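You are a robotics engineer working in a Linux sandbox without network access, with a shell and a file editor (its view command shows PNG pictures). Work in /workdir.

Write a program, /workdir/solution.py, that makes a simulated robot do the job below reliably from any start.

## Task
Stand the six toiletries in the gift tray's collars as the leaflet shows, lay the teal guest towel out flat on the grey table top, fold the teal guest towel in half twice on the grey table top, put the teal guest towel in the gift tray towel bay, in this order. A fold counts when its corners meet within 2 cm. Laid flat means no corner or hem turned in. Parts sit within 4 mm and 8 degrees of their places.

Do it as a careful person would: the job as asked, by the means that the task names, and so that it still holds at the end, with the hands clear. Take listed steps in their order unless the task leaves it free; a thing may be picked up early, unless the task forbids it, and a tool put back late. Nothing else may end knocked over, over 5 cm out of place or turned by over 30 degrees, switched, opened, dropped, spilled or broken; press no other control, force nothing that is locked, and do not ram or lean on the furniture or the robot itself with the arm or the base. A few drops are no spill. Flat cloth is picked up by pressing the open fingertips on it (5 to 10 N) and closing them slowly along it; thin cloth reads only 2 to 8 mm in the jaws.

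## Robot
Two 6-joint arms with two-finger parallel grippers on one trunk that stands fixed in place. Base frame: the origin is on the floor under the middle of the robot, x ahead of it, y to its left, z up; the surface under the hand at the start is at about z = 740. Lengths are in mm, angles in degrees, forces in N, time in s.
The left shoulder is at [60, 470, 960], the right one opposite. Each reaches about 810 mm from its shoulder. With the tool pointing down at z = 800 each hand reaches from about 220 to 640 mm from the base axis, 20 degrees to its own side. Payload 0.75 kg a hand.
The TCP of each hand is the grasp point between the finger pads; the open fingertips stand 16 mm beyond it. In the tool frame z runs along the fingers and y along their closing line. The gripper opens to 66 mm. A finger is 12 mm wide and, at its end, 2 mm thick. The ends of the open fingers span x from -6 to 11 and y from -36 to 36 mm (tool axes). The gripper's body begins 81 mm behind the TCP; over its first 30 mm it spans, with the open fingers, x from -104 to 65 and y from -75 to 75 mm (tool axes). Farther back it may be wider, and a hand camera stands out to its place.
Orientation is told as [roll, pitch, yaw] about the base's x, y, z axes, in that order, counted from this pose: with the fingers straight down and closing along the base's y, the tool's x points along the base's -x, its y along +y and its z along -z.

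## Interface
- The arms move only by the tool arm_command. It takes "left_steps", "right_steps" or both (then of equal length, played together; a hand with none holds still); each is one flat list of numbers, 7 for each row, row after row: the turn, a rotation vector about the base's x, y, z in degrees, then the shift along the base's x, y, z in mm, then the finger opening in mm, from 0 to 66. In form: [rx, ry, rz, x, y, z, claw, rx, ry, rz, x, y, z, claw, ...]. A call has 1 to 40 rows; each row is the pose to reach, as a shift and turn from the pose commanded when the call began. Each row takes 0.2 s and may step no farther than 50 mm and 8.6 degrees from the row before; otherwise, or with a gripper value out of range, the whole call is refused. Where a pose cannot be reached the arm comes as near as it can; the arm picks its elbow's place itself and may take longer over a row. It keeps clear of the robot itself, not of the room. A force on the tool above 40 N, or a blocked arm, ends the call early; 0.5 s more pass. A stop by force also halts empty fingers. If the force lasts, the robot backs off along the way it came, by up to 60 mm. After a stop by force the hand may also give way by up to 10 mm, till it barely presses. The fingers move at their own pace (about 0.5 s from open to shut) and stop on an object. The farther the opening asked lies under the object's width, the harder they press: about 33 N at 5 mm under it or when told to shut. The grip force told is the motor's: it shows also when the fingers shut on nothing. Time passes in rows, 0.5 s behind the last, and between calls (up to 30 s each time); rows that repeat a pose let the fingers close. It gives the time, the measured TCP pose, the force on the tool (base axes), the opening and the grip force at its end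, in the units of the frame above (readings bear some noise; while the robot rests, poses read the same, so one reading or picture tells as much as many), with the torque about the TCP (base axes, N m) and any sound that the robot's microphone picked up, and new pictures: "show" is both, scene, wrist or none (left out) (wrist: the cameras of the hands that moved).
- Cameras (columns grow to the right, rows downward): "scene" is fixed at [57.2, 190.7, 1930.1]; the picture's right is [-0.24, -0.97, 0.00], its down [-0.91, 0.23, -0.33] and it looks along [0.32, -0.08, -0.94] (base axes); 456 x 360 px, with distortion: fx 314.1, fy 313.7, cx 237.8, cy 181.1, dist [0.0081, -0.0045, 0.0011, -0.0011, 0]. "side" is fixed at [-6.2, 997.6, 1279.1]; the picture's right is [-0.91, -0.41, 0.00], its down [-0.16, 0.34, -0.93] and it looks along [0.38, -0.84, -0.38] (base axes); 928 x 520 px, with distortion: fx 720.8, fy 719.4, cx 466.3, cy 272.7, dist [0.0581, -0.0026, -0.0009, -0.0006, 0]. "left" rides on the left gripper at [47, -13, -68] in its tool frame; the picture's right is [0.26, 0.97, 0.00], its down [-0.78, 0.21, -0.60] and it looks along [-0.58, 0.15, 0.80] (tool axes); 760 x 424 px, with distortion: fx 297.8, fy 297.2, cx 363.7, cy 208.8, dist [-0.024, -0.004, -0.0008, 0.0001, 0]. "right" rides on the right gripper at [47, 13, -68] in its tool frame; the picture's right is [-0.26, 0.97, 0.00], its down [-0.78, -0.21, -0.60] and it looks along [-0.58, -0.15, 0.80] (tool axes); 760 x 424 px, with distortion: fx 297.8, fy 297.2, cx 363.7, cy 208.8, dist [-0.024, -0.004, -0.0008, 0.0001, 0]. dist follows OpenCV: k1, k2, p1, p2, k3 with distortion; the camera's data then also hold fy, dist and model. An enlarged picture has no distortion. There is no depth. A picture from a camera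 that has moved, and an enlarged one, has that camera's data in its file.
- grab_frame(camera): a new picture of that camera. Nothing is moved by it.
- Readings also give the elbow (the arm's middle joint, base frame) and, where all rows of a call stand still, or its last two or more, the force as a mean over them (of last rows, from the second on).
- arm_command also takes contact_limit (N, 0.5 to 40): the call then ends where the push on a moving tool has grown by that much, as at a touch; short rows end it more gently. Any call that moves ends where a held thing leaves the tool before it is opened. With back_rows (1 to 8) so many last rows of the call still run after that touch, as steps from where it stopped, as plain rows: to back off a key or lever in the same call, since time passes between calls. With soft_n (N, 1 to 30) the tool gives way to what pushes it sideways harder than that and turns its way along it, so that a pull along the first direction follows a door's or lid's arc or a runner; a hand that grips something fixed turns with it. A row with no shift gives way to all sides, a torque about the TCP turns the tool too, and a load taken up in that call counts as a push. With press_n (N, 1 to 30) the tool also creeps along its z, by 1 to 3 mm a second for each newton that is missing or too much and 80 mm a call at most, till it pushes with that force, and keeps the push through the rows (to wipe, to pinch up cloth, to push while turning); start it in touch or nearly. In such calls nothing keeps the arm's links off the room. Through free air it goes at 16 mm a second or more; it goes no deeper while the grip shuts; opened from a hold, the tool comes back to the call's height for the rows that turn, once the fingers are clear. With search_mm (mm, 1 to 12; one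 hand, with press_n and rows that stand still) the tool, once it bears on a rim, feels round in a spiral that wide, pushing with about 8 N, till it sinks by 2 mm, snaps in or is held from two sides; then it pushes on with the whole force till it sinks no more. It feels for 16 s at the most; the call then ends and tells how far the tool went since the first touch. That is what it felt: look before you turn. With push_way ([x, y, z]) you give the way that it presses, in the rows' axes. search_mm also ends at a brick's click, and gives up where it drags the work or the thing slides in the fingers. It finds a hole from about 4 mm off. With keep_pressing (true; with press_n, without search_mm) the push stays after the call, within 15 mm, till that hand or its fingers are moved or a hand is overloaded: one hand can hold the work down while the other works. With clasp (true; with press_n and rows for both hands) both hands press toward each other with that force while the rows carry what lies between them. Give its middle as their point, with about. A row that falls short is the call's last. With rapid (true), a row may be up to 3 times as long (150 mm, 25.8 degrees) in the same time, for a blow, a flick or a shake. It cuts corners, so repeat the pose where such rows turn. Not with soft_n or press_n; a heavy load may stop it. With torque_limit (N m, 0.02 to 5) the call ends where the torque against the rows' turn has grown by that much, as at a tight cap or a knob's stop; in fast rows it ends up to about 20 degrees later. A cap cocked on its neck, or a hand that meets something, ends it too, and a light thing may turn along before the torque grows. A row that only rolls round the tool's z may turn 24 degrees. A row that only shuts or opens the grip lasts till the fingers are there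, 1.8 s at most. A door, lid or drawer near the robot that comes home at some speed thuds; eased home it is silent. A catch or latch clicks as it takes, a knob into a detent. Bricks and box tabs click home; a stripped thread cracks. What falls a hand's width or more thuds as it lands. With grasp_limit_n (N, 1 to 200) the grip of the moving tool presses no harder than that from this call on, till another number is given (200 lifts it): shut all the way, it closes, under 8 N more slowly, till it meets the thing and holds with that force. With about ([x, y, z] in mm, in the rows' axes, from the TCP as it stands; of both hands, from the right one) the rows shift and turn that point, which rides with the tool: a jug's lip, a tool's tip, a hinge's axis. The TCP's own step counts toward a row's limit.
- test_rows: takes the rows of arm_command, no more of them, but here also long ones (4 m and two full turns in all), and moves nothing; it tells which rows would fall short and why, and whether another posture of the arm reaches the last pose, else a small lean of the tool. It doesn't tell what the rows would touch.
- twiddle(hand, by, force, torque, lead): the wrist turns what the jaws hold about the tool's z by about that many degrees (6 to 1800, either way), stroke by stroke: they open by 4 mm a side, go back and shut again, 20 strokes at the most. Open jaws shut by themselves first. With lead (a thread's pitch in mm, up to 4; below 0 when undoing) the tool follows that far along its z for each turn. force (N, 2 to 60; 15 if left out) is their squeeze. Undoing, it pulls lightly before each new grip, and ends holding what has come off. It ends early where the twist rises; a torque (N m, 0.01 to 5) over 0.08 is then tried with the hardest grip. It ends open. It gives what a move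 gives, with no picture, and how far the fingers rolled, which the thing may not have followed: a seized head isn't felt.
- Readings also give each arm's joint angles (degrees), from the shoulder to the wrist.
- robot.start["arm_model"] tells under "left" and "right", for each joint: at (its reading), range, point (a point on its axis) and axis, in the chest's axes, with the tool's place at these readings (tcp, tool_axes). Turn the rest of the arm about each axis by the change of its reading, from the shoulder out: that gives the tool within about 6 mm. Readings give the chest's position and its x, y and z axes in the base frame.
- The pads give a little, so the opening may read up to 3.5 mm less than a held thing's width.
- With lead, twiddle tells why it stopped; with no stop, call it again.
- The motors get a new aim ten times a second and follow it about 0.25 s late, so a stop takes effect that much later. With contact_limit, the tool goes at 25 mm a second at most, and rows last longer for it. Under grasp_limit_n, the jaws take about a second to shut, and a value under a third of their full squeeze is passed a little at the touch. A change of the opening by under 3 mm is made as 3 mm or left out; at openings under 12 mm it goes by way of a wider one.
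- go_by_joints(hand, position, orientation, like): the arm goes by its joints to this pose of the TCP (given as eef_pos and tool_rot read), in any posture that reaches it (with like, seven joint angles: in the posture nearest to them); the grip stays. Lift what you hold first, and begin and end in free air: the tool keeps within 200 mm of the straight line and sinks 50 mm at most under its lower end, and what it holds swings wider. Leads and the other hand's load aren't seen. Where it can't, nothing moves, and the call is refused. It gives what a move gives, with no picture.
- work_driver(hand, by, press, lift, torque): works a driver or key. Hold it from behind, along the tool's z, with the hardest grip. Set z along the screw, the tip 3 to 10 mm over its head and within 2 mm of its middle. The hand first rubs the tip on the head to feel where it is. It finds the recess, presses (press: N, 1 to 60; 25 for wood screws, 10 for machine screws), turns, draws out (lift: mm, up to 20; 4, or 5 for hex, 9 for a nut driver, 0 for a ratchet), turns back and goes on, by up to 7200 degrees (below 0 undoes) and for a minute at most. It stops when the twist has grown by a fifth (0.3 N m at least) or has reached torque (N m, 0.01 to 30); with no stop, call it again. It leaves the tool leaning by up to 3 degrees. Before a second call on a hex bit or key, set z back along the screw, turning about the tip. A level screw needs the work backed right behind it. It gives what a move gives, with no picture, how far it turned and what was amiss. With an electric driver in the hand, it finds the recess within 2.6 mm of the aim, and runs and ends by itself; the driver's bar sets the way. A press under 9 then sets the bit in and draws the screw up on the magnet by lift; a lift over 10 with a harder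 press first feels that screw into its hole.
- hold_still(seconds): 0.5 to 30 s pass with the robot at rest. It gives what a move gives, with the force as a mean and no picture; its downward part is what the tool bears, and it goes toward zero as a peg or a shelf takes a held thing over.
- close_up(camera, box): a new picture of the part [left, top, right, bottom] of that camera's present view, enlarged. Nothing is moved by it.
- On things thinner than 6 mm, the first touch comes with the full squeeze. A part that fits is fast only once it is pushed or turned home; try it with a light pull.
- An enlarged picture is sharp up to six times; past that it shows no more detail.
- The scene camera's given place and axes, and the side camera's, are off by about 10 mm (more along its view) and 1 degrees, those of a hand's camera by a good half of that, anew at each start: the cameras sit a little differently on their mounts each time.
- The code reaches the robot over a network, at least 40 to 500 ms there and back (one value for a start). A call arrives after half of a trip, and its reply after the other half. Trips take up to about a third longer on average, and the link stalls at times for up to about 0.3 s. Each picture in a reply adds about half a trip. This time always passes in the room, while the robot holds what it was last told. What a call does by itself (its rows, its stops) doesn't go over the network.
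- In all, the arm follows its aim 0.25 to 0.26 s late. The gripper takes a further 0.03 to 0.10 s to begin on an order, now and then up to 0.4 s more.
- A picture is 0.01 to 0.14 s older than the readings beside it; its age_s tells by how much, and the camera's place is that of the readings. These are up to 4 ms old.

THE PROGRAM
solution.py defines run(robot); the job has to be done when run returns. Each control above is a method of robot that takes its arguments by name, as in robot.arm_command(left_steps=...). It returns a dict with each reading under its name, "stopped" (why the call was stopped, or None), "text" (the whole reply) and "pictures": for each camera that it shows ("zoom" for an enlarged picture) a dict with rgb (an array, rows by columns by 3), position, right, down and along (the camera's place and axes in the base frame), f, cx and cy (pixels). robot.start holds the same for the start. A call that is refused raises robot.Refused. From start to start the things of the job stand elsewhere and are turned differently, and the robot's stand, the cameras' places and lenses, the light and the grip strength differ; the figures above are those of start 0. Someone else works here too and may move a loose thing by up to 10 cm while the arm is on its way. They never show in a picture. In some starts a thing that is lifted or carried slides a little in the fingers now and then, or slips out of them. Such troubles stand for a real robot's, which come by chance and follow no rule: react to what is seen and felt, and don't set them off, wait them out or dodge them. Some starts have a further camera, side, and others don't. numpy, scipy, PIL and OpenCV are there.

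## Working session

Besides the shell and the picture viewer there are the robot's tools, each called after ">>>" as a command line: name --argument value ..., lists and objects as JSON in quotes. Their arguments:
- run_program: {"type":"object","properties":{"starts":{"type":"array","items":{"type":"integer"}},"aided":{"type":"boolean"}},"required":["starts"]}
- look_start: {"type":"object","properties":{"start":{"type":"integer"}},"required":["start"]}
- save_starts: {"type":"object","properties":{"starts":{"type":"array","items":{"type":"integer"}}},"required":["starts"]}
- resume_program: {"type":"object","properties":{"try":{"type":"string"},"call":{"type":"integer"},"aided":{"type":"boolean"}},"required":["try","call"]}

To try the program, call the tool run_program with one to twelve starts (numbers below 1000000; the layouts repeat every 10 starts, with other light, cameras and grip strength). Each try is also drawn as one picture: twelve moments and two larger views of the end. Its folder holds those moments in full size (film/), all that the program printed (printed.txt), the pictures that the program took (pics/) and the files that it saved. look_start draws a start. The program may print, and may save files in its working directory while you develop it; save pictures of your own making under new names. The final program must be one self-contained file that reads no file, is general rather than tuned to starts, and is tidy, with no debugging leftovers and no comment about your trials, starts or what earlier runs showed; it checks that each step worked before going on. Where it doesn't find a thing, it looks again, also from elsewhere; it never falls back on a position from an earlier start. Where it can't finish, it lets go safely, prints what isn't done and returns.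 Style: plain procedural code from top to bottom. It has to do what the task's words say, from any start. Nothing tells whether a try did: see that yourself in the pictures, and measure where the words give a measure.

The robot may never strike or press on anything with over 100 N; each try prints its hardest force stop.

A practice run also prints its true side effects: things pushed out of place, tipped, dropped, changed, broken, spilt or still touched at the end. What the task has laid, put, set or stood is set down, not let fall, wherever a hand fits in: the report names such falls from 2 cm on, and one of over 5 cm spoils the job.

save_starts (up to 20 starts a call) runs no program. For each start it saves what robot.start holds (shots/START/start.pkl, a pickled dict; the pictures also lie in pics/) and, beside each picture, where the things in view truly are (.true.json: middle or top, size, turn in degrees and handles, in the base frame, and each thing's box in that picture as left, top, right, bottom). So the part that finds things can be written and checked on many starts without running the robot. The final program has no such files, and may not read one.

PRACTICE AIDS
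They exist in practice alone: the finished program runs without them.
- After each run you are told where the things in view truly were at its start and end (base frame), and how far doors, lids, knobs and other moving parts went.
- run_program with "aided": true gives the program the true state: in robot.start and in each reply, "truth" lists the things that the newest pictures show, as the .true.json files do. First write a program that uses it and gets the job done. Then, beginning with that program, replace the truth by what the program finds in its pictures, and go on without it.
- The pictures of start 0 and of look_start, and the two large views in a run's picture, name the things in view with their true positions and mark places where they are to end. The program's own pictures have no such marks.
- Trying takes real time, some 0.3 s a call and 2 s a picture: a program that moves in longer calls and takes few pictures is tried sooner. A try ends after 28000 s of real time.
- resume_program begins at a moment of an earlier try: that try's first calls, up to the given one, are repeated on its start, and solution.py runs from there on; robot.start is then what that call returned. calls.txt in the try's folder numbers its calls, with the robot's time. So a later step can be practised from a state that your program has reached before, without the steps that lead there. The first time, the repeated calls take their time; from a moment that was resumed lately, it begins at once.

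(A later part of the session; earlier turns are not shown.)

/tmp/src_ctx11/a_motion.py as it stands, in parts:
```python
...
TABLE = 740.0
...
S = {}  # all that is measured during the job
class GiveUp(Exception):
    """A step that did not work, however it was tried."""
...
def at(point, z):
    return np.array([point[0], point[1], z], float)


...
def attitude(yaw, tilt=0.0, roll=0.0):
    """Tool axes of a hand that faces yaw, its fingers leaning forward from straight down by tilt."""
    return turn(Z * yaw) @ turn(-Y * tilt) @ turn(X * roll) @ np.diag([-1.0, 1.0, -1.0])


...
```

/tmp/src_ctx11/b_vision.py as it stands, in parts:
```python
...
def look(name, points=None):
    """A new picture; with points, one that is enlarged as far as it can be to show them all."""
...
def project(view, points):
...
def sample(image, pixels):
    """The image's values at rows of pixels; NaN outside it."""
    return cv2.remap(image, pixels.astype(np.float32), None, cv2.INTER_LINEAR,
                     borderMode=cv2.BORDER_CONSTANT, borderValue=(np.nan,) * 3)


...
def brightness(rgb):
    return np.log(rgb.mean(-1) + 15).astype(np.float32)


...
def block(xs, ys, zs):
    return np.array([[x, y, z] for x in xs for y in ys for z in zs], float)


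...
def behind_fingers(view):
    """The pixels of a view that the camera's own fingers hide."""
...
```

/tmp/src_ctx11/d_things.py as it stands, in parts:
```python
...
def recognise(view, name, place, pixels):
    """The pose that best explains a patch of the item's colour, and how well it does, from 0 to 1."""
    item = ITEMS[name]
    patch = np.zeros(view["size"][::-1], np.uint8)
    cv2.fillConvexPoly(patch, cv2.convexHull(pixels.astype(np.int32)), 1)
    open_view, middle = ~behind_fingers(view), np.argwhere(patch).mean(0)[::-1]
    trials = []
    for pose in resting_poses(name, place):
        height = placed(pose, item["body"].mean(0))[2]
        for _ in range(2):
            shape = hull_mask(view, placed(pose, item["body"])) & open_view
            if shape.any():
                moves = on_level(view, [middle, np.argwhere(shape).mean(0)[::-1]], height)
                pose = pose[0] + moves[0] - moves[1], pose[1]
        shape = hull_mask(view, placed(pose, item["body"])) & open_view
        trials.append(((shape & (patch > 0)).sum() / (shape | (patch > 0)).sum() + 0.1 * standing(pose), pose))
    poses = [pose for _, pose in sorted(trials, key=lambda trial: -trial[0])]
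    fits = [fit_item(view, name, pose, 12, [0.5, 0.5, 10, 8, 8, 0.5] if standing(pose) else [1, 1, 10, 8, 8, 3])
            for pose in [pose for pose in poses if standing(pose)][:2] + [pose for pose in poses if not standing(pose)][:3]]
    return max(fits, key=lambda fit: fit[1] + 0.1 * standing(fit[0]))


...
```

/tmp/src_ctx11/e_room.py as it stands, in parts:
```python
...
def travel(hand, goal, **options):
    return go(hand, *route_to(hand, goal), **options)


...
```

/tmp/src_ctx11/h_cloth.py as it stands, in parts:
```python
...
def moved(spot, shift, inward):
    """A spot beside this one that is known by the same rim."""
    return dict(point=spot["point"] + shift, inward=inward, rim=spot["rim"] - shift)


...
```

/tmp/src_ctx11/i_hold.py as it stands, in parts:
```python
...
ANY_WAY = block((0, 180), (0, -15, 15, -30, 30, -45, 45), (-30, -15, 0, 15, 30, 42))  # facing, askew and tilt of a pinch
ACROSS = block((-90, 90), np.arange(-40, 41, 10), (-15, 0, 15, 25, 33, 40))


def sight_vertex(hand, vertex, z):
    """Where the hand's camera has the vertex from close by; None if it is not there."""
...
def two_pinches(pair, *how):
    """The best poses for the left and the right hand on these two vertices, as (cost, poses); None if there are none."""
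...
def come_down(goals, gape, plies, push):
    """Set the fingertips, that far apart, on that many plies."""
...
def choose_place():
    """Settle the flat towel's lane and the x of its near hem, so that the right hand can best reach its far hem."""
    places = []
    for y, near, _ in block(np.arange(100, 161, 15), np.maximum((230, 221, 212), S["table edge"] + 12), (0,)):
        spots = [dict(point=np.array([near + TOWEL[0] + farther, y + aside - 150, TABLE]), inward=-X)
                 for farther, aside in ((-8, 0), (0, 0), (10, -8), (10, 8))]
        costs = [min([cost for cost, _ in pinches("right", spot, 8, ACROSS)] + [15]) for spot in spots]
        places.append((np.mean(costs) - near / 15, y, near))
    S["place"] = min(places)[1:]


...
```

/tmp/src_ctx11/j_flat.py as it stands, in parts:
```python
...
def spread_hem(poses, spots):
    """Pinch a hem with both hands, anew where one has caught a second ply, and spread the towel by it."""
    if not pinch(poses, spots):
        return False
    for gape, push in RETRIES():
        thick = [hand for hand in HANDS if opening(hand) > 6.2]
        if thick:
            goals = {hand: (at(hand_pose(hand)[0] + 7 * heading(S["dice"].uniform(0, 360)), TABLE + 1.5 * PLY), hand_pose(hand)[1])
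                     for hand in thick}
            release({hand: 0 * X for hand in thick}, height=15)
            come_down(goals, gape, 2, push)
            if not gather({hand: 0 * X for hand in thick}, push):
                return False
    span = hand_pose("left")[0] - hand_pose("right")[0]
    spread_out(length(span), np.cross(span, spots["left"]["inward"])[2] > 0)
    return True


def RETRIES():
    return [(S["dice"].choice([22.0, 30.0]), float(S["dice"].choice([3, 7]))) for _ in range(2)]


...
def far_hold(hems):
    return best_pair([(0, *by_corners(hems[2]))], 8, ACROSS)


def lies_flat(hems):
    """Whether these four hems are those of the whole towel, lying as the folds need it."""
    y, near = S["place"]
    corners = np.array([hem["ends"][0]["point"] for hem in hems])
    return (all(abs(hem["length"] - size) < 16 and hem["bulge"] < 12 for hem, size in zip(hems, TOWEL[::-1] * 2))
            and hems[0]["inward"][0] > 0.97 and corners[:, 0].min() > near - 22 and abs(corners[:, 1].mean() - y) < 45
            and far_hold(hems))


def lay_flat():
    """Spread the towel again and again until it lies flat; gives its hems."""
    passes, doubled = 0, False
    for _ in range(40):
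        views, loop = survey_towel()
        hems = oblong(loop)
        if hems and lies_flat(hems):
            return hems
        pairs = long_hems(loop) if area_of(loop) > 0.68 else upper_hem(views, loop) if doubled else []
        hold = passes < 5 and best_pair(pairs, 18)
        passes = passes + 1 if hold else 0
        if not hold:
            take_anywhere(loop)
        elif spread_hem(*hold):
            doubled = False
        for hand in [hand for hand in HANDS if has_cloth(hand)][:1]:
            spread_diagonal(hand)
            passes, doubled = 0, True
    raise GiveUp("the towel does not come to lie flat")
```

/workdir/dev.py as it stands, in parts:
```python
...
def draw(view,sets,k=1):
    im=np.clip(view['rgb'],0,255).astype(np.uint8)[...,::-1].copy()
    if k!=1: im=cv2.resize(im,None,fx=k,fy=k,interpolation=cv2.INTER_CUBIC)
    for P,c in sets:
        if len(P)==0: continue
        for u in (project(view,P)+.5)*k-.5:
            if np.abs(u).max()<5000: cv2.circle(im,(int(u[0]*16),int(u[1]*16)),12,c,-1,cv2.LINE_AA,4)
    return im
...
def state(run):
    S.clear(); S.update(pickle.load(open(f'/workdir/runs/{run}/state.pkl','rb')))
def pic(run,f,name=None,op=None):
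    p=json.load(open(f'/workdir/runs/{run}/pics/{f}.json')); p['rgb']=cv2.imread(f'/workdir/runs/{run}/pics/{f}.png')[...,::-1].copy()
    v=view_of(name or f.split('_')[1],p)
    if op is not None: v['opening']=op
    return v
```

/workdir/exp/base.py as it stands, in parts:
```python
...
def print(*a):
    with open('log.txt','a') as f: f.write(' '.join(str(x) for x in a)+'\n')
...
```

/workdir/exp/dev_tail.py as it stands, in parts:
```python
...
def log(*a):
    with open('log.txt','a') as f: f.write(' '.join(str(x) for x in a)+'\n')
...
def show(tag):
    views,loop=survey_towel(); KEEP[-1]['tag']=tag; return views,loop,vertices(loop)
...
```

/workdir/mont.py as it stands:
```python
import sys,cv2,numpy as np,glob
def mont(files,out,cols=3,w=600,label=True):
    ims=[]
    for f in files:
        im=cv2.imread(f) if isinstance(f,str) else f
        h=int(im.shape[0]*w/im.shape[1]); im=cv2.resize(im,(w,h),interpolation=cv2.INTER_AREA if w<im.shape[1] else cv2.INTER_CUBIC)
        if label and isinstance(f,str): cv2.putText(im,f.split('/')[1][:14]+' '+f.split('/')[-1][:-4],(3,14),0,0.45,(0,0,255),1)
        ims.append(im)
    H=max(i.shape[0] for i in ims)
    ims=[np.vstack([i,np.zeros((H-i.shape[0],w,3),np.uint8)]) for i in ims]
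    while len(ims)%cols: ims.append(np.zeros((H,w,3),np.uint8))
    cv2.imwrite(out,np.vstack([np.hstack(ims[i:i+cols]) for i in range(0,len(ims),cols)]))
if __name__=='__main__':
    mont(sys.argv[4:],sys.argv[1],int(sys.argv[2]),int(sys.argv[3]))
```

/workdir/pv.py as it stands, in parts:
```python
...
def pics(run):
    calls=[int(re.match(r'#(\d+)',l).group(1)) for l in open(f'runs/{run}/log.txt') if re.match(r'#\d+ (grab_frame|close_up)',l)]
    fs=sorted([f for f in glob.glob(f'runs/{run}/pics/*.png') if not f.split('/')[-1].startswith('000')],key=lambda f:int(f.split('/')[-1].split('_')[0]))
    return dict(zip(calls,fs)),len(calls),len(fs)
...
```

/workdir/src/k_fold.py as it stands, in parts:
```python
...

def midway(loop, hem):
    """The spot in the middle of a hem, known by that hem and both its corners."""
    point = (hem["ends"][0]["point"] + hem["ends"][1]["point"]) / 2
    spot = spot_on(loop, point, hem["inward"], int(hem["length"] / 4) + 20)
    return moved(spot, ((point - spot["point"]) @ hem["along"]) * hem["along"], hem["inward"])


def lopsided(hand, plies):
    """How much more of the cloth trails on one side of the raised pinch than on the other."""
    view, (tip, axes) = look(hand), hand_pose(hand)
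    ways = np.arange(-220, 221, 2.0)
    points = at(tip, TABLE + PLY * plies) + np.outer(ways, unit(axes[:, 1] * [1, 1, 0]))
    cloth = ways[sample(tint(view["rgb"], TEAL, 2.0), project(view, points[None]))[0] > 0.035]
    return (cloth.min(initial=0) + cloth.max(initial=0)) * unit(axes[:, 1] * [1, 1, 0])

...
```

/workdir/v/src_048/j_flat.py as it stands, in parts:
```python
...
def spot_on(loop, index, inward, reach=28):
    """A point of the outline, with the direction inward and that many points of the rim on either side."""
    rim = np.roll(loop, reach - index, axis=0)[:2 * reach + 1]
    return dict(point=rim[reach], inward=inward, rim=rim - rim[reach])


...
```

View /workdir/v/a.png

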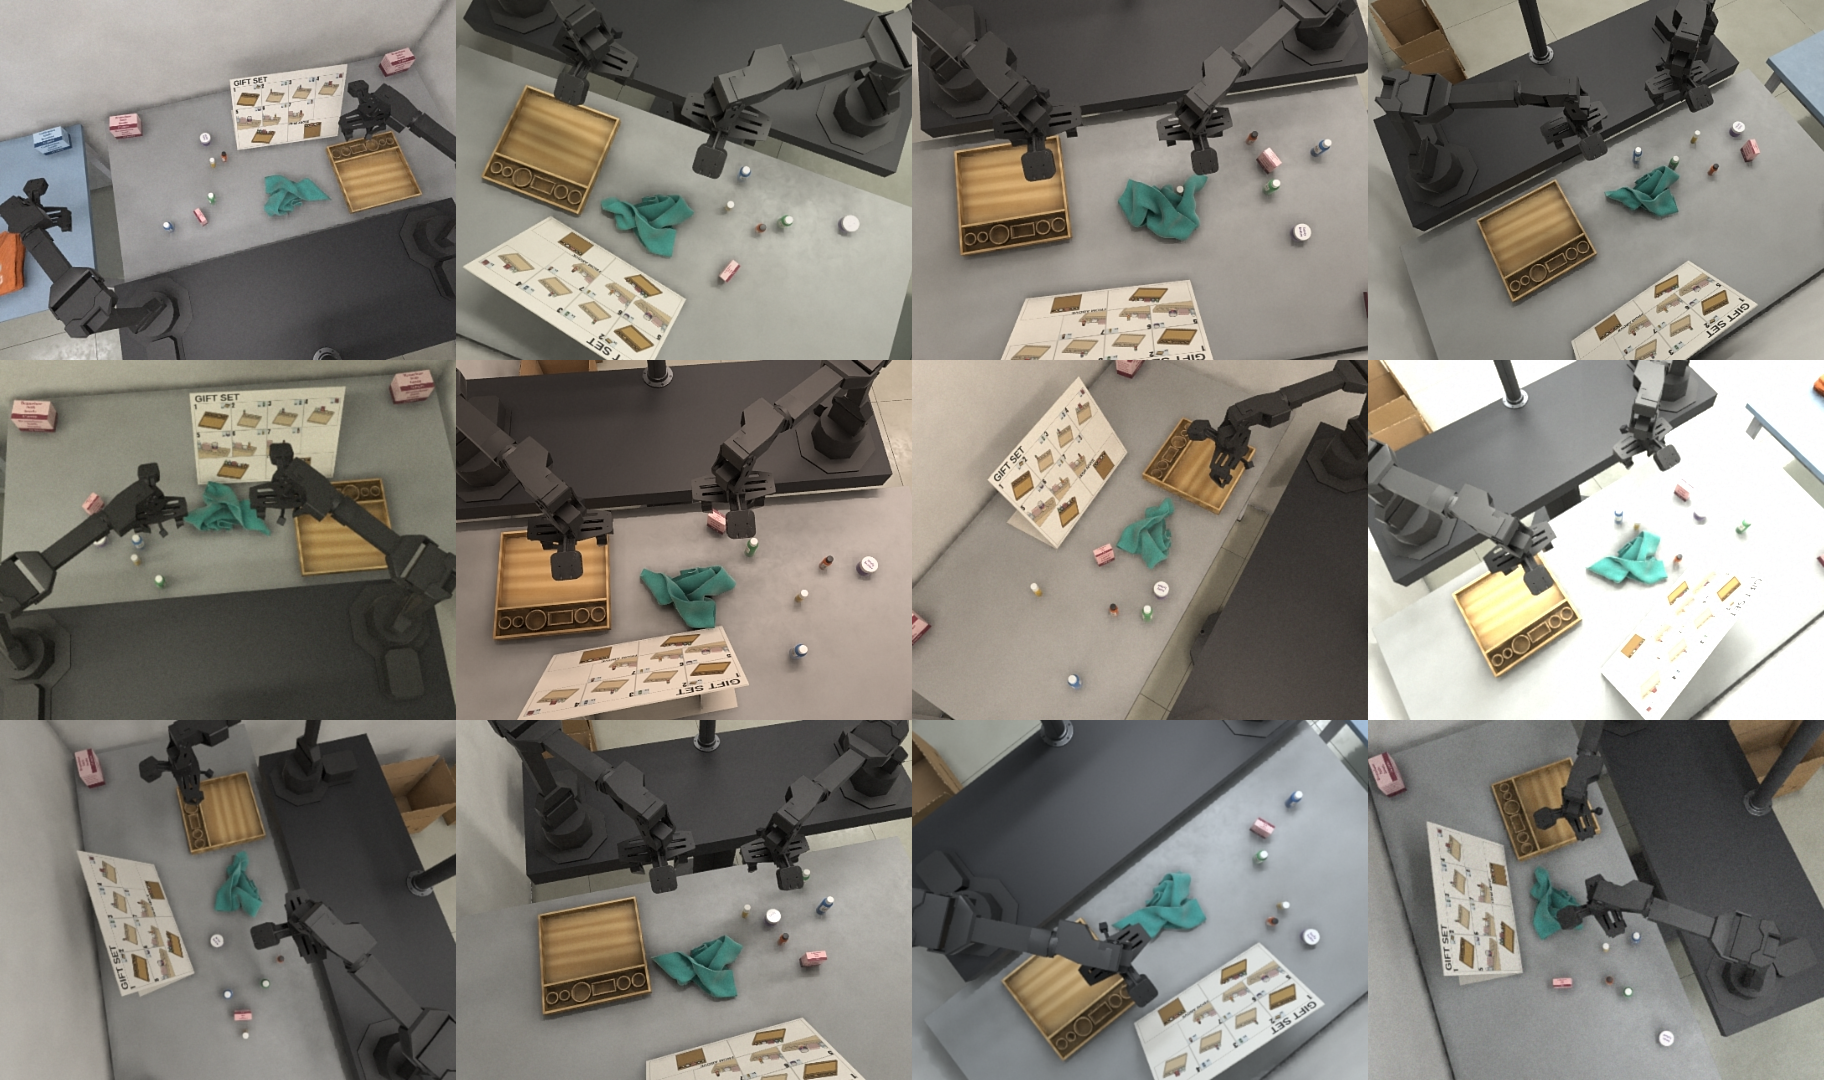

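View /workdir/v/b.png

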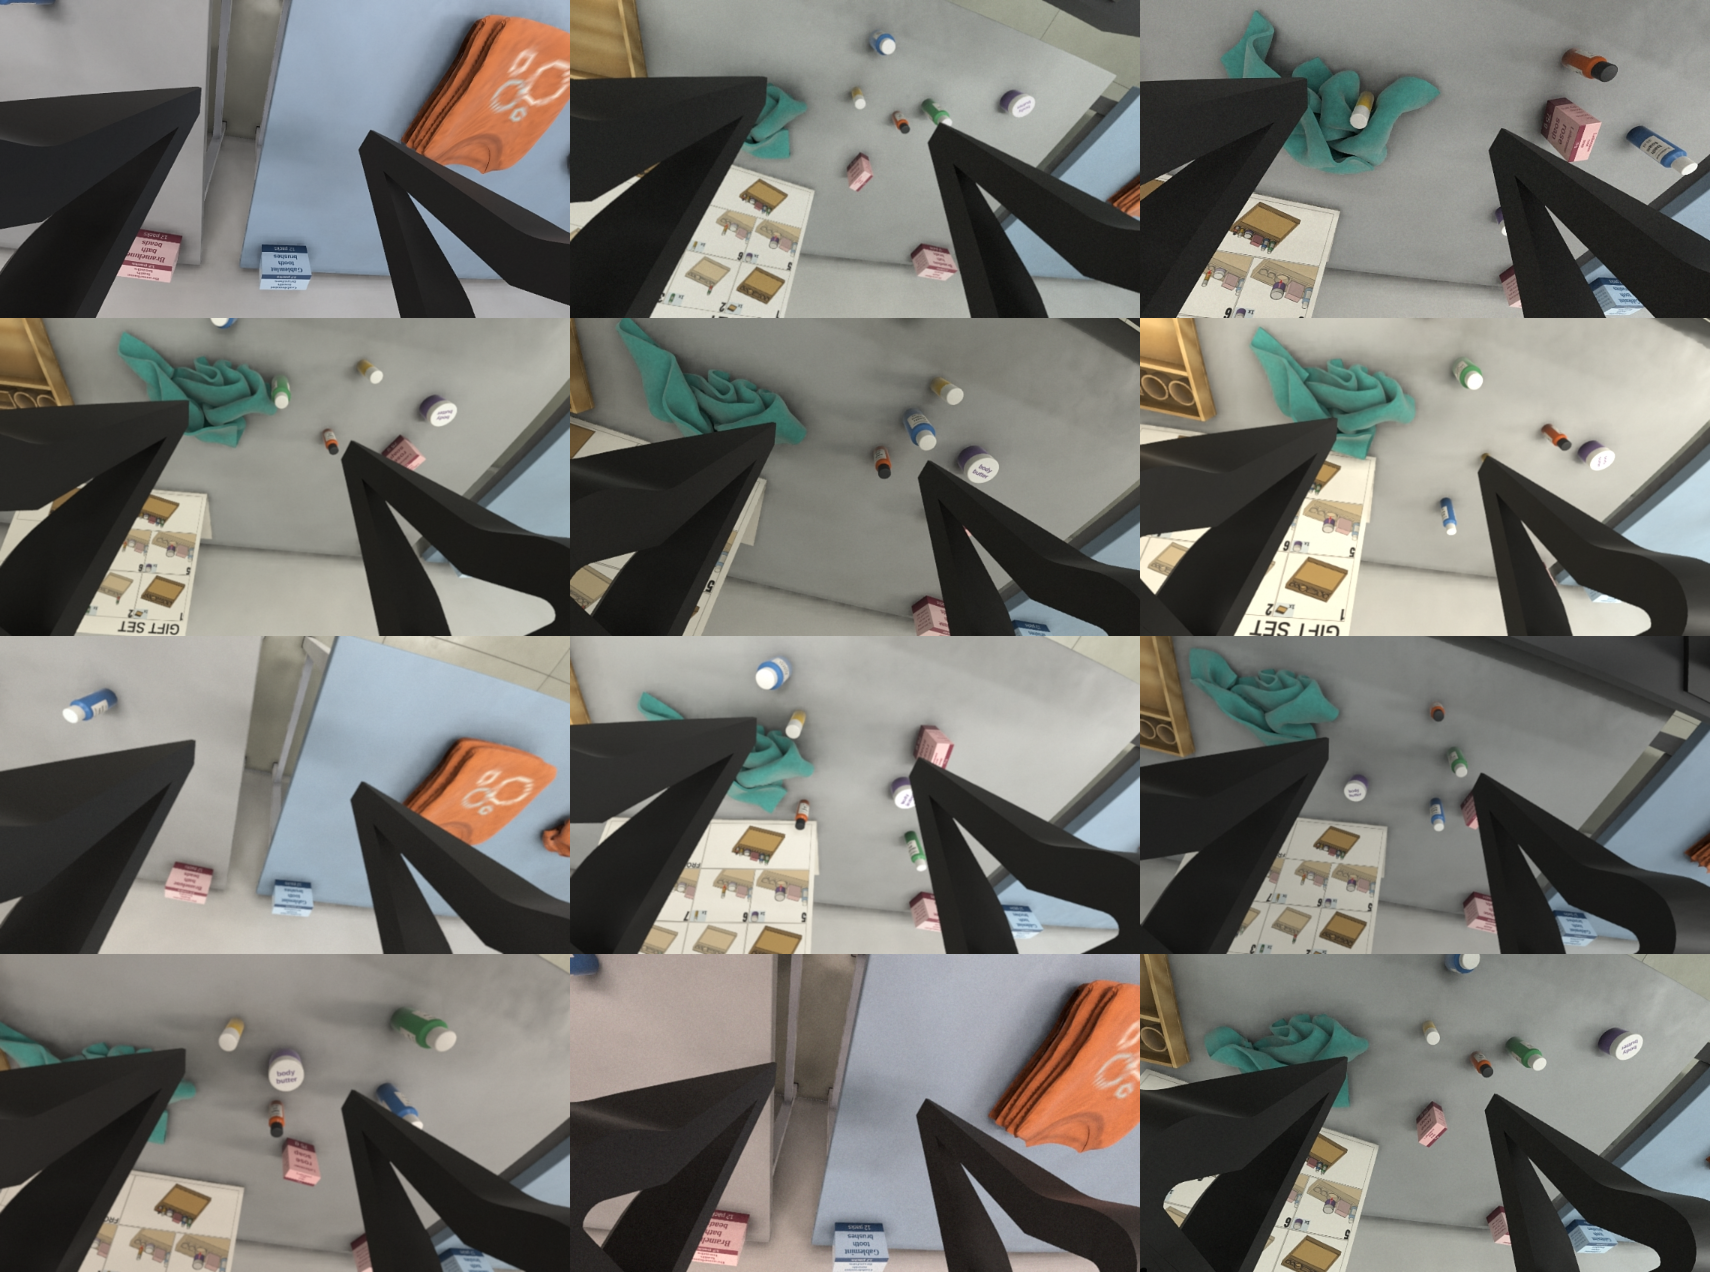

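```bash
cd /workdir; ls runs | grep -E "^052"; for s in 10 11 17; do grep -E "grab_frame (left|right).*overview" runs/052_start$s/log.txt | head -8; done; cat src/d_things.py | sed -n '/def towel_map/,/^def /p'; grep -n "MAP_LOW" src/d_things.py | head -3
```

```text
052_start10
052_start11
052_start12
052_start13
052_start14
052_start15
052_start16
052_start17
052_start18
052_start22
052_start24
052_start29
#43 grab_frame right look<overview<take_stock<begin
#46 grab_frame left look<overview<take_stock<begin
#48 grab_frame left look<overview<take_stock<begin
#69 grab_frame left look<overview<pack
#115 grab_frame left look<overview<pack
#160 grab_frame left look<overview<pack
#206 grab_frame left look<overview<pack
#252 grab_frame left look<overview<pack
#43 grab_frame right look<overview<take_stock<begin
#46 grab_frame left look<overview<take_stock<begin
#48 grab_frame left look<overview<take_stock<begin
#69 grab_frame left look<overview<pack
#111 grab_frame left look<overview<pack
#157 grab_frame left look<overview<pack
#202 grab_frame left look<overview<pack
#245 grab_frame left look<overview<pack
#43 grab_frame right look<overview<take_stock<begin
#46 grab_frame left look<overview<take_stock<begin
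#48 grab_frame left look<overview<take_stock<begin
#69 grab_frame left look<overview<pack
#98 grab_frame left look<overview<pack
#148 grab_frame left look<overview<pack
#194 grab_frame left look<overview<pack
#221 grab_frame left look<overview<pack
def towel_map(views, z, cell):
    """Which cells of the level z show the towel in all the views that see them."""
    layers = []
    for view in views:
        teal = tint(view["rgb"], TEAL, 2.0)
        blind = behind_fingers(view) if view["name"] in HANDS else (view["rgb"].max(-1) < 75) & (teal < 0.03)
        layers.append(from_above(view, np.where(blind, np.nan, teal), MAP_LOW, MAP_HIGH, z, cell))
    cloth = np.nan_to_num(np.fmin.reduce(layers)) > 0.035
    count, labels, stats, _ = cv2.connectedComponentsWithStats(cloth.astype(np.uint8))
    return labels == 1 + stats[1:, cv2.CC_STAT_AREA].argmax() if count > 1 else cloth
234:MAP_LOW, MAP_HIGH = np.array([80.0, -700]), np.array([860.0, 640])
243:        layers.append(from_above(view, np.where(blind, np.nan, teal), MAP_LOW, MAP_HIGH, z, cell))
```

```bash
cd /workdir; cat > t54.py <<'E'
exec(open('dev.py').read())
import re,pv
def first_step(view, start, way, half):
    ways = np.arange(0, 560, 2.0)
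    points = at(start, TABLE) + ways[None, :, None] * way + np.arange(-half, half + 1, 6.0)[:, None, None] * np.cross(Z, way)
    rgb = np.where(behind_fingers(view)[..., None], np.nan, np.log(view["rgb"] + 15)).astype(np.float32)
    profile = sample(rgb, project(view, points))
    steps = np.abs(profile[:, 4:] - profile[:, :-4]).max(-1)
    steps = np.where(np.isfinite(steps).sum(0) > 8, np.nan_to_num(np.nanmedian(np.r_[steps, 0 * ways[None, 4:]], axis=0)), 0)
    hits = np.flatnonzero(steps > 0.07)
    if not len(hits): return None, steps
    return ways[2 + hits[0] + steps[hits[0]:hits[0] + 6].argmax()], steps
ims=[]
for s in (10,11,12,13,14,15,16,17,18,22,24,29):
    run=f'052_start{s}'
    try: state(run)
    except Exception as e: print(s,e); continue
    P,a,b=pv.pics(run); L=open(f'runs/{run}/log.txt').read()
    ty=float(re.search(r'^tray \[.*?\] \[\s*(\S+)\s+(\S+)',L,re.M).group(2)); tx=float(re.search(r'^tray \[.*?\] \[\s*(\S+)\s+(\S+)',L,re.M).group(1))
    ns=[int(n) for n in re.findall(r'#(\d+) grab_frame left look<overview',L)]
    out=[]
    for n in ns[:3]+ns[-1:]:
        v=pic(run,P[n].split('/')[-1][:-4],'left',66.0)
        d,st=first_step(v,np.array([tx+50,350,0]),Y,120); e,st2=first_step(v,np.array([tx,400,0]),-X,100)
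        out.append((None if d is None else round(350+d-ty-1000),round(st[:int((ty+1000-350-20)/2)].max(),2),round(st.max(),2),'|',None if e is None else round(-e+185),round(st2[:80].max(),2),round(st2.max(),2)))
    print(s,*out)
    ims.append(draw(v,[(block(np.arange(tx-185,tx+200,20),(ty+1000,),(TABLE,)),(0,0,255)),(block((tx-185,),np.arange(100,700,20),(TABLE,)),(0,0,255))]))
mont(ims,'v/a.png',3,560)
E
python3 t54.py 2>&1 | grep -v Warn | sed 's/np.float[0-9]*//g'
```

```text
10 (6, (0.02), (0.67), '|', None, (0.05), (0.05)) (8, (0.02), (0.67), '|', 17, (0.12), (0.67)) (8, (0.05), (0.66), '|', 17, (0.1), (0.67)) (10, (0.02), (0.66), '|', 15, (0.07), (0.67))
11 (None, (0.01), (0.01), '|', 179, (0.09), (0.09)) (10, (0.04), (0.67), '|', None, (0.03), (0.03)) (10, (0.02), (0.63), '|', None, (0.02), (0.02)) (10, (0.02), (0.64), '|', None, (0.02), (0.02))
12 (12, (0.01), (0.56), '|', None, (0.06), (0.06)) (12, (0.02), (0.68), '|', None, (0.02), (0.02)) (12, (0.05), (0.63), '|', None, (0.03), (0.03)) (12, (0.02), (0.62), '|', None, (0.02), (0.02))
13 (-240, (0.12), (0.12), '|', None, (0.06), (0.06)) (6, (0.06), (0.62), '|', 31, (0.5), (0.5)) (6, (0.04), (0.56), '|', 27, (0.59), (0.59)) (6, (0.02), (0.56), '|', 29, (0.5), (0.5))
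14 (6, (0.02), (0.58), '|', None, (0.05), (0.05)) (4, (0.01), (0.68), '|', 21, (0.6), (0.62)) (4, (0.02), (0.66), '|', 23, (0.64), (0.64)) (4, (0.01), (0.66), '|', 23, (0.64), (0.64))
15 [Errno 2] No such file or directory: '/workdir/runs/052_start15/state.pkl'
16 (-2, (0.02), (0.19), '|', None, (0.01), (0.01)) (6, (0.02), (0.6), '|', None, (0.03), (0.03)) (4, (0.03), (0.58), '|', None, (0.02), (0.02)) (4, (0.02), (0.55), '|', None, (0.02), (0.02))
17 (6, (0.01), (0.52), '|', None, (0.01), (0.01)) (8, (0.01), (0.62), '|', None, (0.04), (0.04)) (8, (0.02), (0.57), '|', None, (0.04), (0.04)) (8, (0.02), (0.56), '|', None, (0.04), (0.04))
18 (6, (0.02), (0.59), '|', None, (0.07), (0.07)) (8, (0.02), (0.68), '|', None, (0.04), (0.04)) (8, (0.02), (0.64), '|', None, (0.04), (0.04)) (8, (0.03), (0.63), '|', 27, (0.08), (0.08))
22 (12, (0.02), (0.62), '|', None, (0.07), (0.07)) (12, (0.02), (0.63), '|', None, (0.03), (0.03)) (14, (0.02), (0.42), '|', 15, (0.12), (0.5)) (12, (0.02), (0.61), '|', None, (0.05), (0.05))
24 (4, (0.02), (0.59), '|', None, (0.05), (0.05)) (4, (0.01), (0.66), '|', None, (0.04), (0.04)) (4, (0.01), (0.63), '|', 27, (0.59), (0.59)) (4, (0.01), (0.66), '|', None, (0.04), (0.04))
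29 (8, (0.01), (0.54), '|', None, (0.02), (0.02)) (8, (0.02), (0.65), '|', None, (0.04), (0.04)) (8, (0.02), (0.59), '|', None, (0.04), (0.04)) (8, (0.02), (0.59), '|', None, (0.04), (0.04))
```

View /workdir/v/a.png

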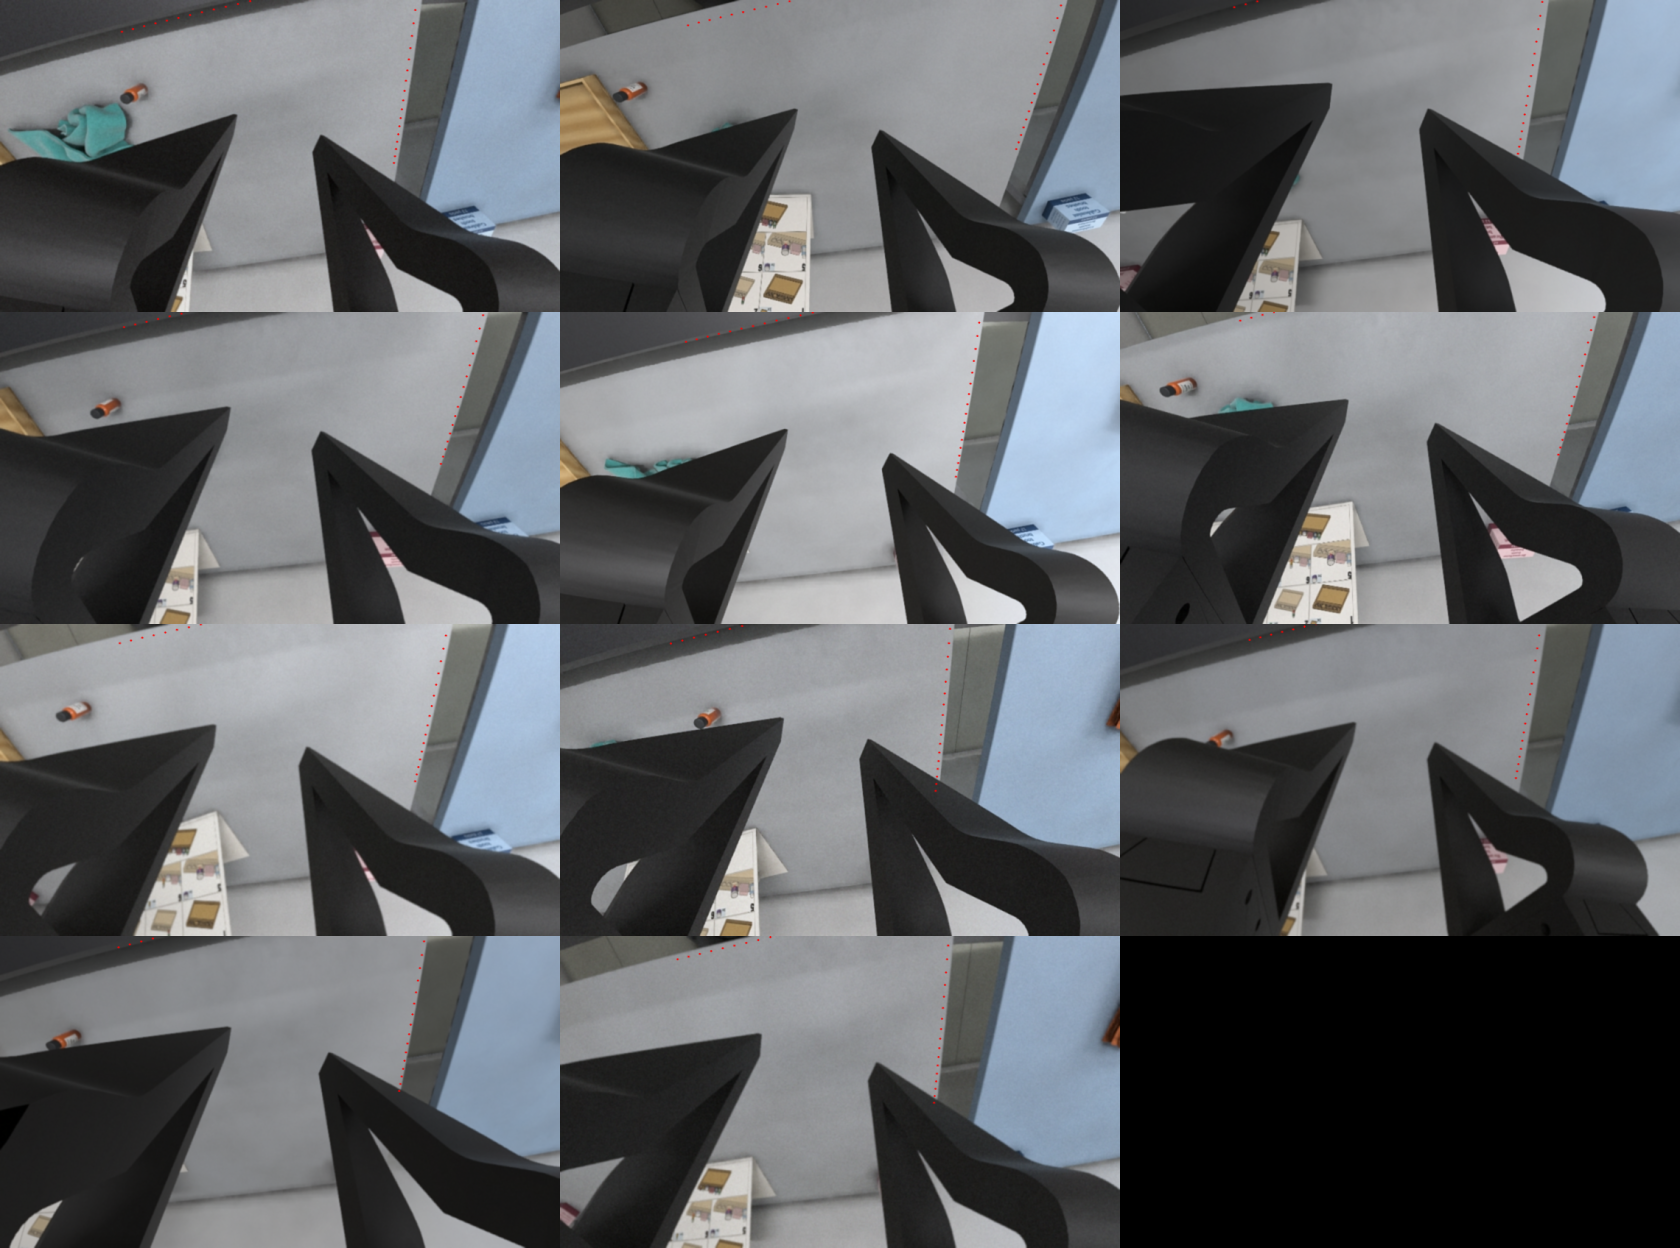

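```bash
cd /workdir; cp -r src /tmp/src_ctx14; python3 - <<'E'
import re
# ---- survey: table edges
s=open('src/f_survey.py').read()
s+='''

def way_to_edge(view, start, way):
    """How far the bare table top goes on that way from the point; None if its edge does not show."""
    ways = np.arange(0, 500, 2.0)
    points = start + ways[:, None] * way + np.arange(-84, 85, 6.0)[:, None, None] * np.cross(Z, way)
    profile = sample(np.where(behind_fingers(view), np.nan, brightness(view["rgb"])), project(view, points))
    steps = np.ma.masked_invalid(np.abs(profile[:, 4:] - profile[:, :-4]))
    steps = np.ma.median(steps, axis=0).filled(0) * (steps.count(0) > 8)
    first = (steps > 0.17).argmax()
    return ways[first + steps[first:first + 6].argmax() + 2] if steps[first] > 0.17 else None


def find_table_edges():
    """Measure the x of the table's near edge and the y of its left edge."""
    start = np.array([S["tray"][0][0] + 30, 410, TABLE])
    for x, y, yaw, tilt in ((320, 470, 0, -22), (340, 560, 10, -18), (310, 400, -15, -22), (330, 450, 70, -10)):
        travel("left", (np.array([x, y, 1040.0]), attitude(yaw, tilt)), pace=42)
        view = look("left")
        near, left = way_to_edge(view, start, -X), way_to_edge(view, start, Y)
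        if near and left and min(near, left) > 90:
            S.update({"near edge": start[0] - near, "left edge": start[1] + left})
            return
    raise GiveUp("the table's edges cannot be made out")
'''
open('src/f_survey.py','w').write(s)
s=open('src/i_hold.py').read().replace('S["table edge"]','S["near edge"]'); open('src/i_hold.py','w').write(s)
s=open('src/j_flat.py').read()
a=s.index('def RETRIES'); b=s.index('def lies_flat')
s=s[:a]+'''def midway(loop, hem):
    """The spot in the middle of a hem, known by that hem and both its corners."""
    point = (hem["ends"][0]["point"] + hem["ends"][1]["point"]) / 2
    spot = spot_on(loop, point, hem["inward"], int(hem["length"] / 4) + 20)
    return moved(spot, ((point - spot["point"]) @ hem["along"]) * hem["along"], hem["inward"])


def side_hold(loop, hems):
    """The poses in which the hands can pinch the middles of the left and the right hem; None if there are none."""
    found = two_pinches(dict(left=midway(loop, hems[3]), right=midway(loop, hems[1])), 18, ALONG)
    return found and found[1]


'''+s[b:]
s=s.replace('for gape, push in RETRIES():','for _ in range(2):').replace('come_down(goals, gape, 2, push)','come_down(goals, 30.0, 2, 7)').replace('for hand in thick}, push):','for hand in thick}, 7):')
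s=s.replace('def lies_flat(hems):','def lies_flat(loop, hems):').replace('and far_hold(hems))','and side_hold(loop, hems))').replace('lies_flat(hems):\n            return hems','lies_flat(loop, hems):\n            return loop, hems').replace('gives its hems."""','gives its outline and its hems."""')
open('src/j_flat.py','w').write(s)
s=open('src/i_hold.py').read()
s=s.replace('''ACROSS = block((-90, 90), np.arange(-40, 41, 10), (-15, 0, 15, 25, 33, 40))
''','''ACROSS = block((-90, 90), np.arange(-40, 41, 10), (-15, 0, 15, 25, 33, 40))
ALONG = block((0, 180), (0,), np.arange(-35, 43, 7))  # pinches whose fingers close along a hem
SQUARE_ON = block((-90, 90), (0,), (0, -10, 10))  # pinches whose fingers close across it
''')
open('src/i_hold.py','w').write(s)
E
grep -n "def let_go" src/*.py; grep -n "let_go(" src/*.py; cat t53.py; sed -n 1,60p src/d_things.py
```

```text
src/g_items.py:185:def let_go(hand):
src/k_fold.py:66:def let_go(clear):
src/g_items.py:185:def let_go(hand):
src/g_items.py:240:        let_go(hand)
src/g_items.py:348:            let_go(hand)
src/k_fold.py:66:def let_go(clear):
src/k_fold.py:83:    let_go(stages[-1])
src/k_fold.py:233:    let_go(dict(right=raised(shifted("right", -10 * Y), TABLE + 50)))
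exec(open('t52.py').read().split("if __name__")[0])
log=print; note=lambda *a:0
def rect(c,a,b):
    m=np.zeros((400,700),bool); m[int((c[0]-a/2-80)/2):int((c[0]+a/2-80)/2),int((c[1]-b/2+700)/2):int((c[1]+b/2+700)/2)]=True; return outline_of(m,MAP_LOW,2.0)
def fold(poses,ends,gape,plies,targets,reach):
    t=time.time(); plan=plan_drape(poses,targets,reach)
    print('   ',len(targets),plan and (plan[0][0][:2],round(bearing(plan[0][1][:,0])),[[round(np.degrees(np.arcsin(abs(q[1][2,1])))) for q in p[5:10]] for p in plan[1].values()]),[(round(bearing(-p[1][:,0])),round(np.degrees(np.arccos(-p[1][2,2])))) for p in poses.values()],round(time.time()-t,1)); return plan and plan[0]
park=lambda h:0
other_hand=lambda h: np.empty((0,3))
for l in range(10):
    layout(l); choose_place(); y,near=S['place']; print(l,y,near); t=time.time()
    loop=rect((near+146,y),292,351); f=fold_once(loop,oblong(loop))
    if not f: continue
    loop=rect(placed(f,-65*X),146,351); f=fold_again(loop,oblong(loop))
    if f: print('    scoop',[(round(c),round(bearing(-p[1][:,0]))) for c,p in scoops(dict(point=f[0],inward=-f[1][:,0]))][:2])


# ---------------------------------------------------------------- the leaflet

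DRAWINGS = np.array([[-151, 214], [-50, 208], [50, 208], [151, 210], [-155, 109], [-68, 108], [27, 108],
                     [-101, 40], [102, 42]])  # the middles of the trays drawn on the page


def on_page(spots):
    """Points of the leaflet, from how far right of its middle and how far up its page they lie."""
    spots = np.asarray(spots, float)
    return np.stack([0.451 * spots[..., 1], -spots[..., 0], 0.892 * spots[..., 1]], axis=-1)


def leaflet_points():
    page = on_page(block(np.linspace(-210, 210, 22), np.linspace(0, 297, 16), (0,)))
    prop = page[np.abs(page[:, 1]) > 200] * [-0.44, 1, 1] + 193 * X
    return placed(S["leaflet"], np.r_[page, prop]) if S["leaflet"] else np.empty((0, 3))


def search_leaflet(views):
    """The pose of the leaflet's foot, found by the pattern of its drawings; None if no view shows it."""
    spots = block(np.arange(-195, 196, 15), np.arange(10, 280, 15), (0,))[:, :2]
    drawn = (np.linalg.norm((spots[:, None] - DRAWINGS) / [36, 26], axis=2) < 1).any(1)
    points, pattern = on_page(spots), np.where(drawn, 1 / drawn.sum(), -1.5 / (~drawn).sum())
    inks = [np.where(behind_fingers(view) | hull_mask(view, tray_points(8)), np.float32(0),
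                     np.clip(tint(view["rgb"], WOOD + 5, 1.0) * 25 - 0.5, 0, 1)) for view in views]
    best, top = np.array([680.0, 0, 0]), 0.0
    for steps, counts, every in (((20, 20, 8), (12, 22, 5), 3), ((5, 5, 2), (5, 5, 4), 1)):
        trials = best + block(*(step * np.arange(-count, count + 1) for step, count in zip(steps, counts)))
        scores = np.zeros(len(trials))
        for yaw in np.unique(trials[:, 2]):
            these = trials[:, 2] == yaw
            world = (trials[these] * [1, 1, 0] + TABLE * Z)[:, None] + points[::every] @ turn(Z * yaw).T
            for view, ink in zip(views, inks):
                scores[these] += every * np.nan_to_num(sample(ink, project(view, world))) @ pattern[::every]
        best, top = trials[scores.argmax()], scores.max()
    return level_pose(best) if top > 0.2 else None


# ---------------------------------------------------------------- the toiletries

def lathed(*profile):
    return np.concatenate([ring(radius, z, 36) for radius, z in profile])


BOTTLE = dict(size=(28, 28, 86), body=lathed((13.6, 0), (14.3, 1), (14.3, 63.7), (9.8, 69.5)), label=(18, 60),
              cap=lathed((9.8, 69.5), (9.8, 84), (7.8, 86)), pale=1, grip=44)
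ITEMS = {  # in its own frame each stands on the origin; pale tells a white cap from a black one
    "shower gel": dict(BOTTLE, hue=132),
    "bath foam": dict(BOTTLE, hue=215),
    "soap": dict(size=(52, 24, 70), body=block((-26.2, 26.2), (-12.2, 12.2), (0, 70)), cap=None, hue=357, grip=42),
    "body butter": dict(size=(42, 42, 41), body=lathed((19.3, 0), (21.1, 1.8), (21.1, 28)), label=(0, 0),
                        cap=lathed((21.2, 28), (21.2, 40.4), (20.6, 41)), pale=1, hue=267, grip=29, faint=True),
    "lip balm": dict(size=(18, 18, 66), body=lathed((7.7, 0), (9.3, 1.7), (9.3, 44.2)), label=(0, 0),
                     cap=lathed((9.1, 44.2), (9.1, 65), (8.1, 66)), pale=1, hue=43, grip=44),
    "bath oil": dict(size=(22, 22, 64), body=lathed((9.5, 0), (11.3, 1.8), (11.3, 45.7), (8.4, 50.8)), label=(10, 43),
                     cap=lathed((8.4, 50.8), (8.4, 63.5), (7.9, 64)), pale=-1, hue=16, grip=30)}
```

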